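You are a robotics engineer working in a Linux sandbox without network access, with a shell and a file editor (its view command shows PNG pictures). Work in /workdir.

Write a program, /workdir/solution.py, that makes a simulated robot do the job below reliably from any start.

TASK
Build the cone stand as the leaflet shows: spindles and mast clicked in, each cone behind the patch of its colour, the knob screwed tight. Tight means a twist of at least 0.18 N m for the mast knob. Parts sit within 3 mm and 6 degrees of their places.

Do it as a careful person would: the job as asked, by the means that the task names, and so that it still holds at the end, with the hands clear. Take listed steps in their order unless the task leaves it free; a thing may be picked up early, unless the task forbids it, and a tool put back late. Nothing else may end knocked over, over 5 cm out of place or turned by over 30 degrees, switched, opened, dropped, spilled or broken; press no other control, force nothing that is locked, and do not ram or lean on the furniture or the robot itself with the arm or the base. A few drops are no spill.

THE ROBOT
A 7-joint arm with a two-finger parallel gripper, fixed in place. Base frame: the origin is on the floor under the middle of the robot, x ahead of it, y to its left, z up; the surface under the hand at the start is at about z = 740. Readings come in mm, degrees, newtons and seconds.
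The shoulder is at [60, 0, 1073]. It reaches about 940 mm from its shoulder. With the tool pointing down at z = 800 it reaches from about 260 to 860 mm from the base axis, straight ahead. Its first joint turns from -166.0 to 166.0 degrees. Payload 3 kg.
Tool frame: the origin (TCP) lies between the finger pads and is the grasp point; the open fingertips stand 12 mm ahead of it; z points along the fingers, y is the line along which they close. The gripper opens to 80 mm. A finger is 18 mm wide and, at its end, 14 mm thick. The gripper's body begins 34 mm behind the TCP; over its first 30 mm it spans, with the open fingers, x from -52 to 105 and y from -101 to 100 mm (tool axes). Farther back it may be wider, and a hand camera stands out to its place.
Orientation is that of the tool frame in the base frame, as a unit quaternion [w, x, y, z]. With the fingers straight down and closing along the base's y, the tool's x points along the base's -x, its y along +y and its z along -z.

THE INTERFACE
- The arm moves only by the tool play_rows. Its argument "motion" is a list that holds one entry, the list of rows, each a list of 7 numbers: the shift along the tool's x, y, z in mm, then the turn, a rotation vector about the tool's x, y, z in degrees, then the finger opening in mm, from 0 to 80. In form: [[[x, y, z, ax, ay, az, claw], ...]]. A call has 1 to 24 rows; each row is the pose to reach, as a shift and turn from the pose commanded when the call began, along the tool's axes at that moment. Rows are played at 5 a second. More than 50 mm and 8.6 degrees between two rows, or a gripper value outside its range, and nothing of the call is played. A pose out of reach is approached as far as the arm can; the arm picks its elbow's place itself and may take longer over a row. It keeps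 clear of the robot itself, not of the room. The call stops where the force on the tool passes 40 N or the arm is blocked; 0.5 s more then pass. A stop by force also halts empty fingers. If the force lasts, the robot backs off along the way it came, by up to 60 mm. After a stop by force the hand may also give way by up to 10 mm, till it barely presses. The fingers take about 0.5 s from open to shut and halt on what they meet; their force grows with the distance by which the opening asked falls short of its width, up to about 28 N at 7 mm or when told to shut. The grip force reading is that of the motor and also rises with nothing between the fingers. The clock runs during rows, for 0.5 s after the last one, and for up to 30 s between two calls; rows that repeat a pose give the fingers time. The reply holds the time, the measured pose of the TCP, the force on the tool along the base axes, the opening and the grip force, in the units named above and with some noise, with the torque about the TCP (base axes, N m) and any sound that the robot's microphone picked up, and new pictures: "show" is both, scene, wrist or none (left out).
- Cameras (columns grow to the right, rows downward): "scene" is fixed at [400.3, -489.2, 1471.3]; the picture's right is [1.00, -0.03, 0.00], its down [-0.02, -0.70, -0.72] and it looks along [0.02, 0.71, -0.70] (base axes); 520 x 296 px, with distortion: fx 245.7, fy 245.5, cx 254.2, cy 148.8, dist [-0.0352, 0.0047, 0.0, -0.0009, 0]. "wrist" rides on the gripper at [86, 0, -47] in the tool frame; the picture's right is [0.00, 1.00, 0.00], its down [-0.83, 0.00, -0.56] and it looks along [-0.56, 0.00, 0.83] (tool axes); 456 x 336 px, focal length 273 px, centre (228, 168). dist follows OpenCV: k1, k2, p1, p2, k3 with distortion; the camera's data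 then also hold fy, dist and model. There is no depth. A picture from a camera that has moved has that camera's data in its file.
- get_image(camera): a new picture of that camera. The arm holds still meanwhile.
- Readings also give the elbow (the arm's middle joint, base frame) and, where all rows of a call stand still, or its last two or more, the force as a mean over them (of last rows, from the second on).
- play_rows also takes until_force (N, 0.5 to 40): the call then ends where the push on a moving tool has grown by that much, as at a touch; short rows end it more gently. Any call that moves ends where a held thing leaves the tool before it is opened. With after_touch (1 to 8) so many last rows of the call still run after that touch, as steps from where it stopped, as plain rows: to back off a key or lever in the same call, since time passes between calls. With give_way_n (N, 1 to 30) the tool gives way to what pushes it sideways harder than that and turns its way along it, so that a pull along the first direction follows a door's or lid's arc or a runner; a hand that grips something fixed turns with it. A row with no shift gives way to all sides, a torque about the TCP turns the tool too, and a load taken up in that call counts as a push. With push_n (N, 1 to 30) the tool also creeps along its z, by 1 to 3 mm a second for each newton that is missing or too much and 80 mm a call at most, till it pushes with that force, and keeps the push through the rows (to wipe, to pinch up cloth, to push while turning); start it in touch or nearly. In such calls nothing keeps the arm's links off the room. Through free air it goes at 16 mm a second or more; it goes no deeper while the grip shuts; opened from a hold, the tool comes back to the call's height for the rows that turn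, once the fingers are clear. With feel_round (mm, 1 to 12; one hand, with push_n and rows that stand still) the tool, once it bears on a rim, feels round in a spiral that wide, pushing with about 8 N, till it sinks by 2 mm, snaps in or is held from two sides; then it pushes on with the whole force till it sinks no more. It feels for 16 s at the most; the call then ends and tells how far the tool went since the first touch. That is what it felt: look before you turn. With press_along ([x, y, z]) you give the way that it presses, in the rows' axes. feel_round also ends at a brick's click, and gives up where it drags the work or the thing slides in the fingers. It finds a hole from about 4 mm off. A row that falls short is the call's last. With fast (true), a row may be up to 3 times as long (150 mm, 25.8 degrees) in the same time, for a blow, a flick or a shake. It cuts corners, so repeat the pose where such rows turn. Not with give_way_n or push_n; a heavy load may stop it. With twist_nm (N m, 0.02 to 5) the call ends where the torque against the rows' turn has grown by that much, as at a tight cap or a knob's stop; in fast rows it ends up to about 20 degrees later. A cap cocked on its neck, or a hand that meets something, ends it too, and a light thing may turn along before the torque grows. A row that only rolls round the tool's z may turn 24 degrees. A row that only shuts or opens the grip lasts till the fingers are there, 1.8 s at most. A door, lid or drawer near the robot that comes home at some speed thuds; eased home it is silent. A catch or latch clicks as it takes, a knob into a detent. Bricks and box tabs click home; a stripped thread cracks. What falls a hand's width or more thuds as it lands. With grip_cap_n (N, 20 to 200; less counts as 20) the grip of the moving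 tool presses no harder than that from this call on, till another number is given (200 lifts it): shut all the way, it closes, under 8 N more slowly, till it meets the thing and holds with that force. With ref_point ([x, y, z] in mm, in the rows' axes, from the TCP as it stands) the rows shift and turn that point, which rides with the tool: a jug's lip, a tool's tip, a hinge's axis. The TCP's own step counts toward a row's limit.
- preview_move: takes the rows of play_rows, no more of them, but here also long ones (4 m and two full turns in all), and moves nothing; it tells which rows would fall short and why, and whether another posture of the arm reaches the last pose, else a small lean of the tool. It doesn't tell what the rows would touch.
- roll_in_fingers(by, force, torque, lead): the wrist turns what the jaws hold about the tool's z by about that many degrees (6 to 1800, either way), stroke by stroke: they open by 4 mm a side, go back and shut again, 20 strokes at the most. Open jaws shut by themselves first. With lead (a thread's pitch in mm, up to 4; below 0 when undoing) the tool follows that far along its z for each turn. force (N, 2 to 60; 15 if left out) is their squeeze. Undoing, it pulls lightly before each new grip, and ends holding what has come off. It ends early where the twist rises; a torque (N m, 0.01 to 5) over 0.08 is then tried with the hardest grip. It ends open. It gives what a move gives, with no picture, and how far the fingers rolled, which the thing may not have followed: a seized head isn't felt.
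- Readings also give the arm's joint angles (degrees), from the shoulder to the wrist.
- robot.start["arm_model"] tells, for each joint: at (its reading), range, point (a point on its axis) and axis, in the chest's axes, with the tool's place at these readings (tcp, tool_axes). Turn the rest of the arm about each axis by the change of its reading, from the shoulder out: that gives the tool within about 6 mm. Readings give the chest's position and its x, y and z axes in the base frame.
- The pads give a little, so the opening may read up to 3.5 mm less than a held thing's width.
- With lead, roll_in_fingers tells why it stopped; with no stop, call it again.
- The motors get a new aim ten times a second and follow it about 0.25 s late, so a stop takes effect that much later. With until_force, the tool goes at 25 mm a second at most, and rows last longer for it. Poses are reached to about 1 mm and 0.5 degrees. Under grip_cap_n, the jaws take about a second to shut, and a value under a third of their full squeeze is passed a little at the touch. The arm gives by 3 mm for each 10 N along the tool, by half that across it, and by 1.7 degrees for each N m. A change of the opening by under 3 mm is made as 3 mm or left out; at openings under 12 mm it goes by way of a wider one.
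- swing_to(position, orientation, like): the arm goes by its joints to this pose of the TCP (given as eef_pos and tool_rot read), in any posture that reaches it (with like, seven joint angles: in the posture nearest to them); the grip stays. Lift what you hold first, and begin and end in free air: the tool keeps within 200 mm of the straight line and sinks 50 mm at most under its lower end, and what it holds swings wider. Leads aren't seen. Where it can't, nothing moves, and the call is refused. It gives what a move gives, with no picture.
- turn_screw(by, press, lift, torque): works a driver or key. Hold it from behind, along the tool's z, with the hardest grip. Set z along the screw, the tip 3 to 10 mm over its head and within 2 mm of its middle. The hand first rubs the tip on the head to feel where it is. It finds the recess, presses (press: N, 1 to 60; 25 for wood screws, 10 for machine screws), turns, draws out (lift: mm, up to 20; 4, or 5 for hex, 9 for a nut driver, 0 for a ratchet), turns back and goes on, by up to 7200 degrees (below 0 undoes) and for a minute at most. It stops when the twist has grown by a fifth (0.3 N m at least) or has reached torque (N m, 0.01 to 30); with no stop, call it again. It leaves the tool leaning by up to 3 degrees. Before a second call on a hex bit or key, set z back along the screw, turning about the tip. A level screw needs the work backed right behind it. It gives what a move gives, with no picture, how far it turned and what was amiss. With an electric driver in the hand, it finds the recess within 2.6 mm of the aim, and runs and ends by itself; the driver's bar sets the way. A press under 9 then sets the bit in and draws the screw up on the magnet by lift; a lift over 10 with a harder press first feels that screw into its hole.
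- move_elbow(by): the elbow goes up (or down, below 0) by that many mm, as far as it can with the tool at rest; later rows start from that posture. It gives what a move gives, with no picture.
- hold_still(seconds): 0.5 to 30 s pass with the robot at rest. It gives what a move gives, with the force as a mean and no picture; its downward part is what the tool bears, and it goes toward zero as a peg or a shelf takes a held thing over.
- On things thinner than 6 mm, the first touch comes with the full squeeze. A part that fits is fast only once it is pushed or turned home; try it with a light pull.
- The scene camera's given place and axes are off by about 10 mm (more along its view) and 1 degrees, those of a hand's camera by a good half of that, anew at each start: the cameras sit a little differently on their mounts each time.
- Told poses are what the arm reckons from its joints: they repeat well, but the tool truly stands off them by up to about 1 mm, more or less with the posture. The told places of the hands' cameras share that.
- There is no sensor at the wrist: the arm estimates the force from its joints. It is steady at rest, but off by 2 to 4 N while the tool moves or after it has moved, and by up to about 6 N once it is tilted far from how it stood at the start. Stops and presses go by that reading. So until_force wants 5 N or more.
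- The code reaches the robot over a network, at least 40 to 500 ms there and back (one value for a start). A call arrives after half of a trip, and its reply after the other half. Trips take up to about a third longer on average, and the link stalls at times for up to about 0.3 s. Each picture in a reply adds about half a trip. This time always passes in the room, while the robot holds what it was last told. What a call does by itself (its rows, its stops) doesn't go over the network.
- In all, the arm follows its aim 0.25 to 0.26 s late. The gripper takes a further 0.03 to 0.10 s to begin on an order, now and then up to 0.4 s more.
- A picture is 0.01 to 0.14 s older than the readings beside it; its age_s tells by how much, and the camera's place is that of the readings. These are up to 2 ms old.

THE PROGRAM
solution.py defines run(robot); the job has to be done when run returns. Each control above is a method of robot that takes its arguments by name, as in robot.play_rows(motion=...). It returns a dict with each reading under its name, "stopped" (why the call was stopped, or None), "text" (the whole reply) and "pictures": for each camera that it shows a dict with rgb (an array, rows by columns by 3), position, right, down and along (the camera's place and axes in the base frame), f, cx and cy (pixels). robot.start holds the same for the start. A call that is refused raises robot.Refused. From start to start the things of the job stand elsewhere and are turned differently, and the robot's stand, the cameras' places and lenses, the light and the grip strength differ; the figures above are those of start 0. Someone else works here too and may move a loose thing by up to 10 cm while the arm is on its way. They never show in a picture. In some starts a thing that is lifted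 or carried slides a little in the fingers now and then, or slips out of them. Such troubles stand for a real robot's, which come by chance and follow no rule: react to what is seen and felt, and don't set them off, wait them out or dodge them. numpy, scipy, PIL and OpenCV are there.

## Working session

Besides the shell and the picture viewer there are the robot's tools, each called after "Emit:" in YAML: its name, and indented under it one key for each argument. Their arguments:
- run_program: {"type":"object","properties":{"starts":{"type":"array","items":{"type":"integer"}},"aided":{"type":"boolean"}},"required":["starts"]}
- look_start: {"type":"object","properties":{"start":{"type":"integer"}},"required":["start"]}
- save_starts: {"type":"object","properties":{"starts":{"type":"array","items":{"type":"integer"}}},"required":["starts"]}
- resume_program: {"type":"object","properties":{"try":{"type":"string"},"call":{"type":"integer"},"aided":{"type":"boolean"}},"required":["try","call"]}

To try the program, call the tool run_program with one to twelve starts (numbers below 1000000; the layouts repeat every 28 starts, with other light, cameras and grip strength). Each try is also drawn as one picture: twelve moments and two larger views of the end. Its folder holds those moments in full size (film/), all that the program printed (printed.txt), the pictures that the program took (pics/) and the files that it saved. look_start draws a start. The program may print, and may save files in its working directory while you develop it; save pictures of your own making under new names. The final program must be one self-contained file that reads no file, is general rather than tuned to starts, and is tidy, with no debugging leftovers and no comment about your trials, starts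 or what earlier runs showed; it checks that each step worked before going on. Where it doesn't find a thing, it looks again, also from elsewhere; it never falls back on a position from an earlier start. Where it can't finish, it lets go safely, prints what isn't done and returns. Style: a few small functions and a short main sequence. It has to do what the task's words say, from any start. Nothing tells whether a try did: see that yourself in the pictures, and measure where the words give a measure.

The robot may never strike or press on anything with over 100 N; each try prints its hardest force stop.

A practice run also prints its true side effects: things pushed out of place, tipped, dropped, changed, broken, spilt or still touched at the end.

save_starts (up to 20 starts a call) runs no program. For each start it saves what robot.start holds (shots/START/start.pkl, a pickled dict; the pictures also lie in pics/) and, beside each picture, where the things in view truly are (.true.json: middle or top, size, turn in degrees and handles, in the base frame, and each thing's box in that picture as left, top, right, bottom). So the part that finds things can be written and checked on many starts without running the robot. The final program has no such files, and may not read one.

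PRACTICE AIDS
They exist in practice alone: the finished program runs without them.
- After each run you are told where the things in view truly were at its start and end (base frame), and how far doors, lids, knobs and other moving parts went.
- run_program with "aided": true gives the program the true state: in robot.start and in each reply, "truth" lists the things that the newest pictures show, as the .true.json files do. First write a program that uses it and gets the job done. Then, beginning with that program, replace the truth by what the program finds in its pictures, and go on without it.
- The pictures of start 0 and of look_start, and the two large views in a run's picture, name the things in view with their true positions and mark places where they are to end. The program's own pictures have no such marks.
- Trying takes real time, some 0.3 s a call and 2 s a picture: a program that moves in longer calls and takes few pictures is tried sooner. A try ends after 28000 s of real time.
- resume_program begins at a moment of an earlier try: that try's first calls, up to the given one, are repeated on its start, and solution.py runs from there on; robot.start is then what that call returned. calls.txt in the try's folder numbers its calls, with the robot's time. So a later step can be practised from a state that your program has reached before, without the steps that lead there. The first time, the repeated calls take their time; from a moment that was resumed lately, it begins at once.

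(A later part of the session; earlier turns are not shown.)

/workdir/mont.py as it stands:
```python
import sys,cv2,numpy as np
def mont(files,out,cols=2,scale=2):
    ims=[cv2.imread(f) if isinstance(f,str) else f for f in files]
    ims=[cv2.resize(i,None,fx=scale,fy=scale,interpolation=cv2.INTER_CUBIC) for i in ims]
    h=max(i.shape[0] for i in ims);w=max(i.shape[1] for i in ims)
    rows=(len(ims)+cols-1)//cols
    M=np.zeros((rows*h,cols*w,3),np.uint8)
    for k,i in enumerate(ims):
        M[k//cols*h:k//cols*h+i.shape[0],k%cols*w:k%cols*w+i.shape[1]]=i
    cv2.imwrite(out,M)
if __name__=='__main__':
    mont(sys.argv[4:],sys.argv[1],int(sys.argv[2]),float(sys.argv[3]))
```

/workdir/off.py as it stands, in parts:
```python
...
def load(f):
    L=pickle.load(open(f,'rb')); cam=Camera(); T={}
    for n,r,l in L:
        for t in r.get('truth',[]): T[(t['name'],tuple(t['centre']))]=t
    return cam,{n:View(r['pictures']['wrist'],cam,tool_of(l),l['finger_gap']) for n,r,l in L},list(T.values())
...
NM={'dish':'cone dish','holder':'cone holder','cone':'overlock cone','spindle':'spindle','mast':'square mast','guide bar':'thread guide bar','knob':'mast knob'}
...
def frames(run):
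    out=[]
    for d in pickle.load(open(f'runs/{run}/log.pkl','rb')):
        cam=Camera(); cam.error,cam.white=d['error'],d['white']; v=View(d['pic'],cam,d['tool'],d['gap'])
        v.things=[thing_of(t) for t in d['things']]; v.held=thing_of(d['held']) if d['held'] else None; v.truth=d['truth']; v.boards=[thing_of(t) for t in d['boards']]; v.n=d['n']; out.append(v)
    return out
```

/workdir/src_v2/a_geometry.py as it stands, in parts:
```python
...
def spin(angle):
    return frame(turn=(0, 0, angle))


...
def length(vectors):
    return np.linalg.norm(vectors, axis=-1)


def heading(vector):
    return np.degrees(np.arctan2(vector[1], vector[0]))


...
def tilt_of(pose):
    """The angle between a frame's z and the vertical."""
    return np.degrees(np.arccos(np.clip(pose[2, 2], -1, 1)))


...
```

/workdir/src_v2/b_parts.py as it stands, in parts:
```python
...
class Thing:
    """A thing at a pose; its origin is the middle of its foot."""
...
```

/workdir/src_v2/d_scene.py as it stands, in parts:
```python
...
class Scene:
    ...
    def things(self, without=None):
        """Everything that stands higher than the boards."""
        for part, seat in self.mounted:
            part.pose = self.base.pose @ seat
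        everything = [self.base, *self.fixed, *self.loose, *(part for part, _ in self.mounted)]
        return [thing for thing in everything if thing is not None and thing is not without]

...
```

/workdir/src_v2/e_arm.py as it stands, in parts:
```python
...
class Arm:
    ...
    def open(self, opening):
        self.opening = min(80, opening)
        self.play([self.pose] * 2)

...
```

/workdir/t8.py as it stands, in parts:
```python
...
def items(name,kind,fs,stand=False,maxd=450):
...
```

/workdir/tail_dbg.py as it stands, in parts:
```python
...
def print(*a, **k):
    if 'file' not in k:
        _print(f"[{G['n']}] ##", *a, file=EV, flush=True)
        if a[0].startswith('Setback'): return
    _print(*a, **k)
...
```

View /workdir/v/a.png

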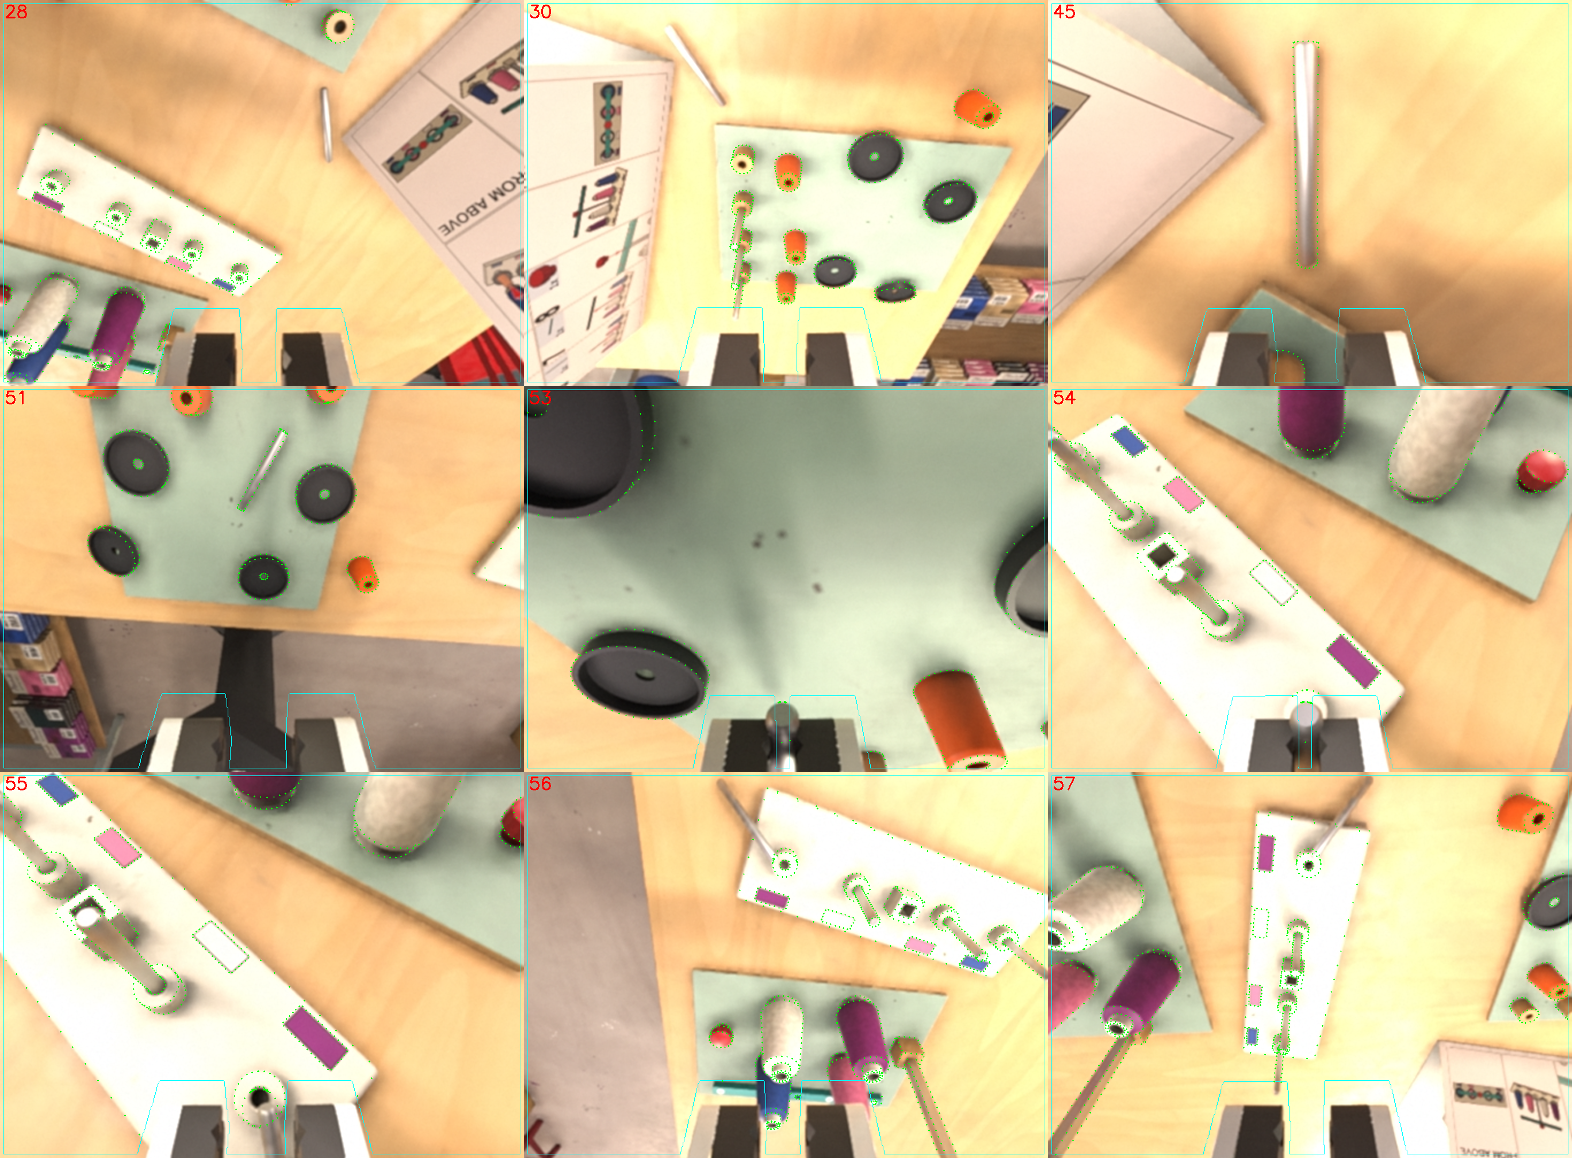

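```bash
cd /workdir && cat >> off.py <<'E'
def truth_near(v,t,r=60):
    T=[x for x in v.truth or [] if x['name']==dict(NM,base='cone stand base').get(t.kind.name)]
    x=min(T,key=lambda x:length(x['centre']-t.middle),default=None)
    return x if x and length(x['centre']-t.middle)<r else None
def raw(run): return pickle.load(open(f'runs/{run}/log.pkl','rb'))
E
cat > t19.py <<'E'
from off import *
import collections
R=collections.defaultdict(list)
for run in sorted(glob.glob('runs/017*')):
    run=run[5:]; F=frames(run); L=raw(run)
    for k,(v,d) in enumerate(zip(F,L)):
        if not v.held or tilt_of(v.held.pose)>10: continue
        x=truth_near(v,v.held,8); b=v.things[0]; xb=truth_near(v,b)
        if not x or not xb: continue
        if k==23 and 'start1' in run: print(x)
        eb=xb['centre']-b.middle; prior=Thing(v.held.kind,v.tool@d['in_hand0'])
        yaw=spin(heading(v.tool[:3,1])-90)[:3,:3]
        R[v.held.kind.name].append(np.r_[(x['centre']-prior.middle-eb)@yaw,(x['centre']-v.held.middle-eb)@yaw])
for n,a in R.items():
    a=np.array(a); print(n,len(a),'prior mean',a.mean(0)[:3],'sd',a.std(0)[:3],' fit mean',a.mean(0)[3:],'sd',a.std(0)[3:])
E
OMP_NUM_THREADS=1 python3 t19.py; grep -h -B3 'feel_round' runs/017_start{14,2,20,7,8}/ev.txt | grep -E 'hand|touch|push' | cut -c1-150 | head -40
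```

```text
{'name': 'spindle', 'centre': [841.0, 324.0, 830.0], 'size': [8.0, 8.0, 80.0], 'yaw': -61.0, 'tilt': 0, 'foot_top_z': [790.0, 870.0]}
spindle 25 prior mean [-0.1  -0.28 -0.33] sd [0.54 0.54 0.35]  fit mean [-0.55 -0.18 -0.49] sd [0.5  0.47 0.44]
dish 28 prior mean [-0.43 -0.23 -0.15] sd [0.58 0.5  0.46]  fit mean [-1.02 -0.15  0.13] sd [0.64 0.39 0.46]
holder 28 prior mean [-0.04 -0.13 -0.09] sd [0.68 0.45 0.64]  fit mean [-0.18 -0.07  0.18] sd [0.77 0.35 0.88]
cone 28 prior mean [ 0.18 -0.2  -0.07] sd [0.51 0.7  0.5 ]  fit mean [ 0.87 -0.17 -0.35] sd [0.42 0.74 0.66]
mast 13 prior mean [-0.91 -0.24  0.02] sd [0.95 0.49 0.41]  fit mean [-0.89 -0.13 -0.15] sd [1.1  0.36 0.6 ]
guide bar 8 prior mean [-0.09 -0.16  0.  ] sd [0.45 0.77 0.3 ]  fit mean [-0.07 -0.07  0.14] sd [0.45 0.62 0.34]
knob 6 prior mean [ 0.29 -0.25  0.75] sd [0.56 0.61 0.46]  fit mean [-0.68 -0.18  1.41] sd [0.26 0.48 0.42]
[171]     stopped in row 8: touch; the commanded pose now lies on the   [840.6, 324.4, 848.9] F [-0.4, -0.6, -0.4] gap 54.7
[173]   push 8 {'feel_round': 3} [  0.5   0.3 -49.1] F after [1.6, -0.1, -0.7] clicked False
[236]     stopped in row 6: touch; the commanded pose now lies on the   [663.0, 134.1, 848.7] F [-1.0, 0.6, 1.3] gap 55.0
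[238]   push 8 {'feel_round': 3} [ -0.5   2.3 -48.7] F after [0.8, 0.3, 0.5] clicked False
[525]   hand #91 q0.78/0.78 n27 [-0.4 -0.1 -0.   0.1  1.8 -0.2] gap 12.0 true[-0.8 -0.8 -1.5] T5
[531]     stopped in row 7: touch; the commanded pose now lies on the   [742.3, 225.5, 935.1] F [-0.5, 0.0, 0.4] gap 12.0
[533]   push 8 {'feel_round': 3} [ 1.6  2.2 -0.9] F after [-0.6, 1.1, 4.0] clicked False
[538]   hand #92 q0.78/0.81 n27 [-0.4  0.1 -0.1 -0.1  1.4  0.2] gap 12.0 true[-1.1 -1.3 -0.3] T4
[544]     stopped in row 7: touch; the commanded pose now lies on the   [742.4, 225.0, 934.4] F [-2.1, 1.6, 0.4] gap 12.0
[546]   push 8 {'feel_round': 3} [-2.2  1.4 -0.6] F after [0.1, -1.8, 5.1] clicked False
[566]   hand #98 q0.73/0.73 n27 [-0.2 -0.1 -1.1 -0.2 -0.7 -0. ] gap 12.0 true[-2.2 -1.8 -1.2] T7
[569]     stopped in row 8: touch; the commanded pose now lies on the   [743.8, 228.6, 933.2] F [0.2, 0.4, -0.6] gap 12.0
[571]   push 8 {'feel_round': 3} [-2.1 -1.8 -0.3] F after [-0.8, 1.8, 3.5] clicked False
[208]     stopped in row 6: touch; the commanded pose now lies on the   [552.9, 238.1, 847.3] F [0.0, 0.7, 2.8] gap 54.3
[210]   push 8 {'feel_round': 3} [  0.2   2.3 -47.3] F after [1.5, 0.1, 0.1] clicked False
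[234]     stopped in row 5: touch; the commanded pose now lies on the   [492.8, 198.2, 846.8] F [-0.9, 1.6, 0.6] gap 54.7
[236]   push 8 {'feel_round': 3} [  1.2   1.8 -47.8] F after [-0.7, 0.4, 0.7] clicked False
[325]   hand #57 q0.57/0.81 n27 [-1.2 -0.4  3.   0.2 -1.  -0.4] gap 25.1 true[-2.9  2.   3. ] T3
[329]     stopped in row 5: touch; the commanded pose now lies on the   [490.2, 205.7, 858.3] F [2.8, 7.6, 3.1] gap 25.1
[331]   push 8 {'feel_round': 3} [  1.   -2.2 -61.4] F after [1.6, 8.4, 3.9] clicked False
[447]   hand #76 q0.89/0.89 n1 [-0.1  0.2 -0.3 -0.  -0.9  0.1] gap 12.2 
[453]     stopped in row 7: touch; the commanded pose now lies on the   [591.6, 267.4, 934.3] F [-0.5, 1.5, 2.2] gap 12.2
[455]   push 8 {'feel_round': 3} [ 1.4  1.7 -0.2] F after [-0.7, 1.9, 4.0] clicked False
[460]   hand #77 q0.90/0.90 n1 [ 1.2  0.  -0.8  0.  -0.4  0.1] gap 12.2 
[466]     stopped in row 6: touch; the commanded pose now lies on the   [593.3, 267.9, 934.0] F [0.3, 1.2, 1.8] gap 12.2
[468]   push 8 {'feel_round': 3} [ 1.3  2.2 -0.7] F after [-0.6, -0.5, 4.2] clicked False
[483]   hand #82 q0.90/0.90 n1 [-0.1  0.4 -0.3 -0.1 -0.6  0.2] gap 12.2 
[489]     stopped in row 6: touch; the commanded pose now lies on the   [592.6, 267.9, 933.4] F [-0.2, 0.3, 0.1] gap 12.2
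[491]   push 8 {'feel_round': 3} [-2.5  2.3 -0.4] F after [1.5, -0.5, 5.3] clicked False
[123]     stopped in row 9: touch; the commanded pose now lies on the   [840.6, 370.0, 838.8] F [-0.2, 0.3, 1.9] gap 7.8
[125]   push 8 {'feel_round': 3} [  1.3  -0.1 -16.1] F after [-0.6, 2.0, 0.8] clicked True
[146]     stopped in row 8: touch; the commanded pose now lies on the   [782.6, 331.3, 838.7] F [-0.4, 0.5, 1.7] gap 7.6
[148]   push 8 {'feel_round': 3} [  0.3  -0.1 -14.9] F after [0.0, 0.6, 1.9] clicked False
[74]     stopped in row 8: touch; the commanded pose now lies on the   [365.6, 702.6, 837.8] F [0.1, -0.5, 1.3] gap 7.9
[76]   push 8 {'feel_round': 3} [  0.   -0.1 -15.8] F after [0.5, -0.3, 1.1] clicked True
```

```bash
cd /workdir && wc -l src/*.py && cat build.sh
```

```text
   82 src/a_geometry.py
  163 src/b_parts.py
  202 src/c_vision.py
  199 src/d_scene.py
  147 src/e_arm.py
  159 src/f_plan.py
   90 src/g_look.py
  195 src/h_skills.py
   82 src/i_main.py
 1319 total
#!/bin/bash
cat src/[a-z]_*.py "$@" > solution.py && python3 -m pyflakes solution.py 2>/dev/null; python3 -c "import ast;ast.parse(open('solution.py').read())"; wc -l solution.py
```

```bash
cd /workdir && cat src/a_geometry.py src/b_parts.py src/c_vision.py
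```

```text
"""Builds the cone stand: spindles, dishes, holders, cones, mast, guide bar and knob.

Every thing is a few simple solids. The hand camera finds it by colour and measures it by
fitting the solids' edges; the same solids keep the hand clear of it. Units: mm, degrees, N.
"""
from collections import namedtuple
from dataclasses import dataclass, replace
from functools import lru_cache

import cv2
import numpy as np
from scipy.spatial.transform import Rotation

UP = np.array([0., 0., 1.])
SHOULDER = np.array([60., 0., 1073.])
TABLE = 740.


class Trouble(Exception):
    """A step did not work; it may be tried again."""


class Lost(Trouble):
    """A part is not where it was thought to be."""

    def __init__(self, part):
        super().__init__(f'the {part.kind.name} is not where it was')
        self.part = part


# ---------------------------------------------------------------- frames

def frame(place=(0, 0, 0), turn=(0, 0, 0)):
    """A rigid frame from a place and a rotation vector."""
    result = np.eye(4)
    result[:3, :3] = cv2.Rodrigues(np.radians(np.array(turn, float)))[0]
    result[:3, 3] = place
    return result


def spin(angle):
    return frame(turn=(0, 0, angle))


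def raised(pose, height):
    return frame(UP * height) @ pose


def to_world(pose, points):
    return np.asarray(points) @ pose[:3, :3].T + pose[:3, 3]


def to_local(pose, points):
    return (np.asarray(points) - pose[:3, 3]) @ pose[:3, :3]


def length(vectors):
    return np.linalg.norm(vectors, axis=-1)


def heading(vector):
    return np.degrees(np.arctan2(vector[1], vector[0]))


def bearing(place):
    return heading(place[:2] - SHOULDER[:2])


def radius_of(place):
    return length(place[:2] - SHOULDER[:2])


def tilt_of(pose):
    """The angle between a frame's z and the vertical."""
    return np.degrees(np.arccos(np.clip(pose[2, 2], -1, 1)))


def hand_pose(place, yaw, tilt=0):
    """The tool pointing down, then leaning by tilt towards yaw, the way that its camera looks."""
    return frame(place, (0, 0, yaw)) @ frame(turn=(0, 180 - tilt, 0))


# ---------------------------------------------------------------- shapes

Solid = namedtuple('Solid', 'round low high a b x y')


def peg(low, high, radius, top_radius=None, x=0):
    return Solid(True, low, high, radius, top_radius or radius, x, 0)


def box(low, high, long, wide, x=0, y=0):
    return Solid(False, low, high, long / 2, wide / 2, x, y)


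def distance(solids, points):
    """How far points lie outside the solids; negative inside."""
    nearest = np.full(points.shape[:-1], np.inf)
    for s in solids:
        x, y, z = abs(points[..., 0] - s.x), abs(points[..., 1] - s.y), points[..., 2]
        if s.round:
            side = np.hypot(x, y) - s.a - (s.b - s.a) * np.clip((z - s.low) / (s.high - s.low), 0, 1)
        else:
            side = np.maximum(x - s.a, y - s.b)
        nearest = np.minimum(nearest, np.maximum(side, np.maximum(s.low - z, z - s.high)))
    return nearest


def rim(s, z, step):
    """Points round a solid at height z, about step apart, and the tangents there."""
    if s.round:
        radius = np.interp(z, (s.low, s.high), (s.a, s.b))
        angles = np.linspace(0, 2 * np.pi, 6 + int(2 * np.pi * radius / step), endpoint=False)
        way = np.c_[np.cos(angles), np.sin(angles), 0 * angles]
        return radius * way + (s.x, s.y, z), way[:, [1, 0, 2]] * (-1, 1, 0)
    ends = corners(s, z)
    return joined(segment(ends[k - 1], ends[k], step) for k in range(4))


def corners(s, z):
    return np.array([(s.x + i * s.a, s.y + j * s.b, z) for i, j in ((1, 1), (-1, 1), (-1, -1), (1, -1))])


def segment(start, end, step):
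    count = 1 + int(length(end - start) / step)
    shares = (np.arange(count)[:, None] + .5) / count
    return start + shares * (end - start), np.tile((end - start) / length(end - start), (count, 1))


def joined(pieces):
    return tuple(np.concatenate(part) for part in zip(*pieces))


def edges(s, eye, step):
    """The rims and the sides of a solid as seen from eye: points and tangents."""
    if s.round:
        towards = eye[:2] - (s.x, s.y)
        radius = s.a + (s.b - s.a) * (eye[2] - s.low) / (s.high - s.low)
        angles = np.radians(heading(towards)) + np.arccos(np.clip(radius / length(towards), -1, 1)) * np.array([-1, 1])
        way = np.c_[np.cos(angles), np.sin(angles), 0 * angles]
        sides = zip(s.a * way + (s.x, s.y, s.low), s.b * way + (s.x, s.y, s.high))
    else:
        sides = zip(corners(s, s.low), corners(s, s.high))
    return joined([rim(s, s.low, step), rim(s, s.high, step)] + [segment(a, b, step) for a, b in sides])


@lru_cache(maxsize=None)
def skin(solids):
    """Points all over the solids."""
    points = []
    for s in solids:
        step = max(5, min(s.a + s.b, s.high - s.low) / 15)
        points += [rim(s, z, step)[0] for z in np.linspace(s.low, s.high, 2 + int((s.high - s.low) / step))]
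        xs, ys = (np.linspace(-half, half, 2 + int(2 * half / step)) for half in (s.b if s.round else s.a, s.b))
        top = np.array([(s.x + x, s.y + y, s.high) for x in xs for y in ys])
        points.append(top[distance([s], top) < .01])
    return np.concatenate(points)


# ---------------------------------------------------------------- the things

@dataclass(frozen=True)
class Kind:
    name: str
    colour: object       # what the first solid looks like: a word, or (hue, spread, least saturation)
    solids: tuple
    marks: tuple = ()    # holes and prints on faces that look up
    stand: tuple = ()    # the wooden fixture in which it waits on its board
    repeat: int = 0      # the turn about its axis after which it is the same; 0 if round
    rests: tuple = (0,)  # the tilts at which it may be found
    lays: tuple = (0,)   # the tilts at which it may be put down
    grip: float = 0      # where it is held, above its foot
    width: float = 0     # how thick it is there
    seat: float = 0      # the height of its foot in the finished stand
    entry: float = 0     # how far above its seat it meets its hole or pin
    slack: float = 0     # how far it may be left to slide home by itself


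SLOTS = (-118, -48, 48, 118)
PATCHES = tuple(box(14, 14, 32.2, 14.2, x, -38.9) for x in SLOTS)
PLATE = box(0, 14, 300.2, 97.9)
BASE = Kind('base', 'white',
            (PLATE, box(14, 39.6, 22.5, 22.5), *(peg(14, 29, 10.7, x=x) for x in SLOTS)),
            (box(39.7, 39.7, 13, 13), *(peg(29.2, 29.2, 4.4, x=x) for x in SLOTS), *PATCHES),
            repeat=360, grip=33, width=22.6)
SPINDLE = Kind('spindle', 'thin', (peg(0, 80, 4),), stand=(peg(0, 21, 10.9),),
               rests=(0, 90), lays=(90,), grip=68, width=8, seat=14, entry=16)
DISH = Kind('dish', 'dark', (peg(0, 8.7, 28),), (peg(1.7, 1.7, 4.2),),
            grip=5.5, width=56, seat=30, entry=64, slack=48)
HOLDER = Kind('holder', (16, 8, .5), (peg(0, 35, 14.5, 10.6),), (peg(35, 35, 4.4),),
              rests=(0, 96, 180), lays=(0, 96), grip=25, width=25, seat=33, entry=61, slack=45)
CONE = Kind('cone', None, (peg(13.7, 90, 25.7, 18.2), peg(0, 13.7, 21), peg(90, 100, 9.1)), (peg(100, 100, 6.9),),
            rests=(0, 95), lays=(0, 95), grip=80, width=40, seat=33, entry=61, slack=21)
MAST = Kind('mast', 'thin', (box(0, 165, 12.1, 12.1), box(165, 176.5, 7.8, 7.8), peg(176.5, 184.5, 2.5)),
            stand=(box(0, 28, 29.5, 29.5),), repeat=90, rests=(0, 90), lays=(90,), grip=155, width=12, seat=14, entry=26)
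BAR = Kind('guide bar', (178, 16, .35), (box(0, 12, 260, 18),),
           (box(12, 12, 9.1, 9.1), *(peg(12, 12, 5, x=x) for x in SLOTS)),
           repeat=180, grip=7, width=18, seat=179, entry=20)
KNOB = Kind('knob', (357, 9, .5), (peg(9.5, 19.7, 14.4), peg(0, 9.5, 9)),
            rests=(0, 60, 90, 180), lays=(0, 60, 100), grip=19, width=29, seat=192, entry=7, slack=5)
LEAFLET = Kind('leaflet', 'white', (box(0, 297, 3, 420),))
BOARD_HEIGHT = 8
WOOD = (32, 13, .25)
TIGHT = .26  # N m for the knob, with a margin over the 0.18 asked for


def resting(kind, tilt, ground):
    """The pose of a thing that lies at a tilt on the ground, with its first solid over the origin."""
    pose = frame(turn=(0, tilt, 0))
    pose[:2, 3] = -to_world(pose, skin(kind.solids[:1])).mean(0)[:2]
    return raised(pose, ground - to_world(pose, skin(kind.solids))[:, 2].min())


class Thing:
    """A thing at a pose; its origin is the middle of its foot."""

    def __init__(self, kind, pose, in_stand=False):
        self.kind, self.pose, self.in_stand = kind, pose, in_stand

    @property
    def solids(self):
        return self.kind.solids + (self.kind.stand if self.in_stand else ())

    @property
    def middle(self):
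        return to_world(self.pose, UP * max(s.high for s in self.solids) / 2)

    def points(self):
        return to_world(self.pose, skin(self.solids))

    def distance(self, points):
        return distance(self.solids, to_local(self.pose, points))


def fingers(gap, stroke=0):
    """The two fingers in the tool's frame, with the space that each sweeps as it opens by stroke."""
    return tuple(box(low, high, 18, thick + stroke, y=side * (gap + thick + stroke) / 2)
                 for side in (-1, 1) for low, high, thick in ((-8, 12.5, 14), (-34, -8, 26)))


PAD = (box(-5.6, 11.4, 17, 80),)
PALM = (box(-100, -34, 64, 202), box(-100, -34, 158, 70, x=27), box(-260, -100, 110, 110))
WRIST = (peg(-62, 62, 62),)


# ---------------------------------------------------------------- seeing

CELL = 2.
GAMMA = 2.2


class Camera:
    """What all pictures share: how the camera sits off its told mount, and its white."""

    def __init__(self):
        self.error = np.eye(4)
        self.white = np.ones(3, np.float32)


class View:
    """One picture of the hand camera."""

    def __init__(self, picture, camera, tool, gap):
        self.rgb, self.camera, self.tool, self.gap = picture['rgb'], camera, tool, gap
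        self.image = self.rgb.astype(np.float32)
        self.blinds = []  # the corners of what rides with the hand and hides the room
        for s in fingers(gap - 2, 2):
            s = s._replace(a=s.a + 2)
            self.blinds.append(to_world(tool, np.r_[corners(s, s.low), corners(s, s.high + 2)]))
        self.told = frame(picture['position'])
        self.told[:3, :3] = Rotation.from_matrix(np.c_[picture['right'], picture['down'], picture['along']]).as_matrix()
        self.f, self.centre = picture['f'], np.array([picture['cx'], picture['cy']]) - .5

    @property
    def pose(self):
        return self.told @ self.camera.error

    def project(self, points):
        seen = to_local(self.pose, points)
        return self.f * seen[..., :2] / np.maximum(seen[..., 2:], 1) + self.centre

    def free(self):
        """The pixels that the hand leaves free."""
        mask = np.zeros(self.rgb.shape[:2], np.uint8)
        mask[3:-3, 3:-3] = 1
        for blind in self.blinds:
            cv2.fillConvexPoly(mask, cv2.convexHull(self.project(blind).astype(np.int32)), 0)
        return mask

    def shows(self, points):
        return sample(self.free(), self.project(points)[None])[0] > 0

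    def likeness(self, colour):
        """How much each pixel looks like the colour, from 0 to 1."""
        if colour == 'thin':
            ground = cv2.medianBlur(self.rgb, 31).astype(np.float32)
            return ramp(length(self.image - ground) / (length(ground) + 30), .08, .2)
        balanced = cv2.GaussianBlur(self.image, (0, 0), .8) / self.camera.white
        hue, saturation, value = cv2.split(cv2.cvtColor(balanced, cv2.COLOR_RGB2HSV))
        value /= np.percentile(value[::4, ::4], 90)
        green = (balanced[..., 1] - balanced[..., 0]) / (balanced[..., 1] + 1)
        if colour == 'white':
            return ramp(saturation, .3, .2) * ramp(value, .45, .65) * ramp(green, .05, .02)
        if colour == 'dark':
            return ramp(saturation, .4, .25) * ramp(value, .7, .5)
        if colour == 'board':
            return ramp(green, .015, .04) * ramp(saturation, .35, .28) * ramp(value, .25, .4)
        middle, spread, least = colour
        return ramp(abs((hue - middle + 180) % 360 - 180), 1.5 * spread, .75 * spread) * ramp(saturation, least - .1, least + .05)


def ramp(values, nothing, full):
    return np.clip((values - nothing) / (full - nothing), 0, 1)


def sample(image, pixels, how=cv2.INTER_NEAREST):
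    return cv2.remap(image, pixels.astype(np.float32), None, how)


def hidden(points, eye, things, start=.8):
    """Which points the things hide from eye."""
    way = (eye - points) / length(eye - points)[:, None]
    rays = points + way * (start + np.linspace(0, 1, 40) ** 1.7 * 180)[:, None, None]
    covered = np.zeros(len(points), bool)
    for thing in things:
        if thing.distance(rays[::3, ::5]).min() < 25:
            covered |= (thing.distance(rays) < -.1).any(0)
    return covered


def outline(thing, view, others):
    """The edges of a thing that a view should show: points and tangents in the thing's frame."""
    eye = view.pose[:3, 3]
    local = to_local(thing.pose, eye)
    step = max(2.5, length(eye - thing.middle) / 70)
    pieces = [(edges(s, local, step * (1 + max(s.a, s.b) / 50)), .8) for s in thing.solids]
    pieces += [(rim(s, s.high, step), 10) for s in thing.kind.marks if local[2] > s.high + .25 * length(local)]
    points, tangents = joined(piece for piece, _ in pieces)
    start = np.concatenate([np.full(len(piece[0]), start) for piece, start in pieces])
    keep = view.shows(to_world(thing.pose, points))
    if keep.any():
        world = to_world(thing.pose, points[keep])
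        world += (start[keep] - .8)[:, None] * (eye - world) / length(eye - world)[:, None]
        keep[keep] = ~hidden(world, eye, [thing, *others])
    return points[keep], tangents[keep]


def nearest_edges(view, points, tangents, span):
    """Looks across each model edge for the picture's edge: where it is, its normal, whether there is one."""
    pixels = view.project(points)
    along = view.project(points + .1 * tangents) - pixels
    normals = along[:, ::-1] * (1, -1) / (length(along)[:, None] + 1e-9)
    steps = np.arange(-span - 1.5, span + 1.6, .25)
    profile = sample(view.image, pixels[:, None] + normals[:, None] * steps[:, None], cv2.INTER_CUBIC).clip(0)
    light = profile ** GAMMA
    slope, steps = length(light[:, 4:] - light[:, :-4]), steps[2:-2]
    slope /= GAMMA * (profile.mean((1, 2))[:, None] + 10) ** (GAMMA - 1)
    peak = slope >= cv2.dilate(slope, np.ones((1, 7)))
    best = np.argmax(peak * np.sqrt(slope) * np.exp(-(steps / span) ** 2) * (abs(steps) <= span), axis=1)
    strength = slope[np.arange(len(best)), best]
    weights = (abs(steps - steps[best, None]) <= 1) * np.maximum(slope - strength[:, None] / 2, 0) + 1e-9
    return pixels + normals * ((weights @ steps) / weights.sum(1))[:, None], normals, (strength > 8) & (best > 0)


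def misfit(view, points, pixels, normals, axes):
    """Edge distances in pixels, and how they change as the thing moves about axes or the camera on its mount."""
    seen = to_local(view.pose, points)
    pull = view.f / seen[:, 2:] * np.c_[normals, -(normals * seen[:, :2]).sum(1) / seen[:, 2]]
    push = pull @ view.pose[:3, :3].T @ axes[:3, :3]
    change = np.c_[push, np.radians(np.cross(to_local(axes, points), push)), -pull, -np.radians(np.cross(seen, pull))]
    return ((view.project(points) - pixels) * normals).sum(1), change


def fit(thing, views, others, doubt, spans=(5, 3, 2), axes=None, mount=(0,) * 6):
    """Moves a thing onto its edges in the views; returns the share of its edges that are then met.

    doubt says how far it may be off along and about axes (upright ones at its middle if left out),
    mount the same for the camera on its mount.
    """
    axes = frame(thing.middle) if axes is None else axes
    start, camera = np.linalg.inv(axes) @ thing.pose, views[0].camera
    error, scale, moved = camera.error, np.r_[doubt, mount], np.zeros(12)
    others = [other for other in others if other is not thing]
    views = [view for view in views if view.shows(thing.points()[::7]).mean() > .15]
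    for stage, span in enumerate(spans):
        if stage in (0, len(spans) - 1):
            models = [(view, *outline(thing, view, others)) for view in views]
            models = [model for model in models if len(model[1]) > 7]
        if not models:
            return 0
        found = [nearest_edges(view, to_world(thing.pose, points), tangents @ thing.pose[:3, :3].T, span)
                 for view, points, tangents in models]
        there = np.concatenate([edge[2] for edge in found])
        for _ in range(4):
            off, change = joined(misfit(view, to_world(thing.pose, points), *edge[:2], axes)
                                 for (view, points, _), edge in zip(models, found))
            weights, change = there / (1 + (off / (span / 4)) ** 2) / 2, change * scale
            moved -= np.linalg.solve(change.T * weights @ change + np.eye(12), change.T @ (weights * off) + moved)
            shifts = (moved * scale).reshape(4, 3)
            thing.pose, camera.error = axes @ frame(*shifts[:2]) @ start, error @ frame(*shifts[2:])
    leeway = np.concatenate([np.full(len(points), .5 + .35 * view.f / length(view.pose[:3, 3] - thing.middle))
                             for view, points, _ in models])
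    return np.sum(there & (abs(off) < leeway)) / (len(off) + 8)


class Tally:
    """What the views agree on: how much each place over a square of the table looks like a colour."""

    def __init__(self, views, colour, centre, radius):
        self.views, self.corner, self.size = views, np.asarray(centre)[:2] - radius, int(2 * radius / CELL)
        self.maps = [np.dstack([view.likeness(colour), np.ones_like(view.image[..., 0])]) * view.free()[..., None]
                     for view in views]

    def level(self, z):
        total = np.zeros((self.size, self.size, 2), np.float32)
        for view, both in zip(self.views, self.maps):
            lens = np.array([[view.f, 0, view.centre[0]], [0, view.f, view.centre[1]], [0, 0, 1]])
            plane = np.array([[CELL, 0, self.corner[0]], [0, CELL, self.corner[1]], [0, 0, z], [0, 0, 1]])
            total += cv2.warpPerspective(both, lens @ np.linalg.inv(view.pose)[:3] @ plane, total.shape[:2],
                                         flags=cv2.INTER_LINEAR | cv2.WARP_INVERSE_MAP)
        return total[..., 0] / np.maximum(total[..., 1], 1.5)

    def guesses(self, kind, tilt, ground, most):
        """The likeliest poses of a thing that lies at this tilt."""
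        body, rest, lying = kind.solids[:1], resting(kind, tilt, ground), 0 < tilt < 180
        points = to_world(rest, skin(body))
        heights = np.interp((.3, .6, .9), (0, 1), (points[:, 2].min(), points[:, 2].max()))
        levels = [self.level(z) for z in heights]
        radius = length(points[:, :2]).max()
        cells = np.arange(-int(radius / CELL) - 7, int(radius / CELL) + 8) * CELL
        grid = np.stack(np.meshgrid(cells, cells, heights), -1)
        yaws = np.arange(0, 180, np.clip(600 / radius, 4, 15)) if lying or radius > 50 else [0]
        best, best_yaw = np.zeros_like(levels[0]), np.zeros_like(levels[0])
        for yaw in yaws:
            outside = distance(body, to_local(spin(yaw) @ rest, grid))
            inner, ring = outside < 0, (outside > 4) & (outside < 12)
            kernel = (inner / inner.sum() - ring / ring.sum()).astype(np.float32)
            score = sum(cv2.filter2D(level, -1, kernel[..., k]) for k, level in enumerate(levels))
            best_yaw[score > best], best = yaw, np.maximum(best, score)
        peaks = np.argwhere((best > .2) & (best == cv2.dilate(best, np.ones((15, 15)))))
        for row, column in sorted(peaks, key=lambda peak: -best[tuple(peak)])[:most]:
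            place = np.r_[self.corner + CELL * np.array([column, row]), 0]
            turns = (0, 180) if lying else (0, 30, 60) if kind.repeat == 90 else (0,)
            for turn in turns:
                yield best[row, column], frame(place, (0, 0, best_yaw[row, column] + turn)) @ rest
```

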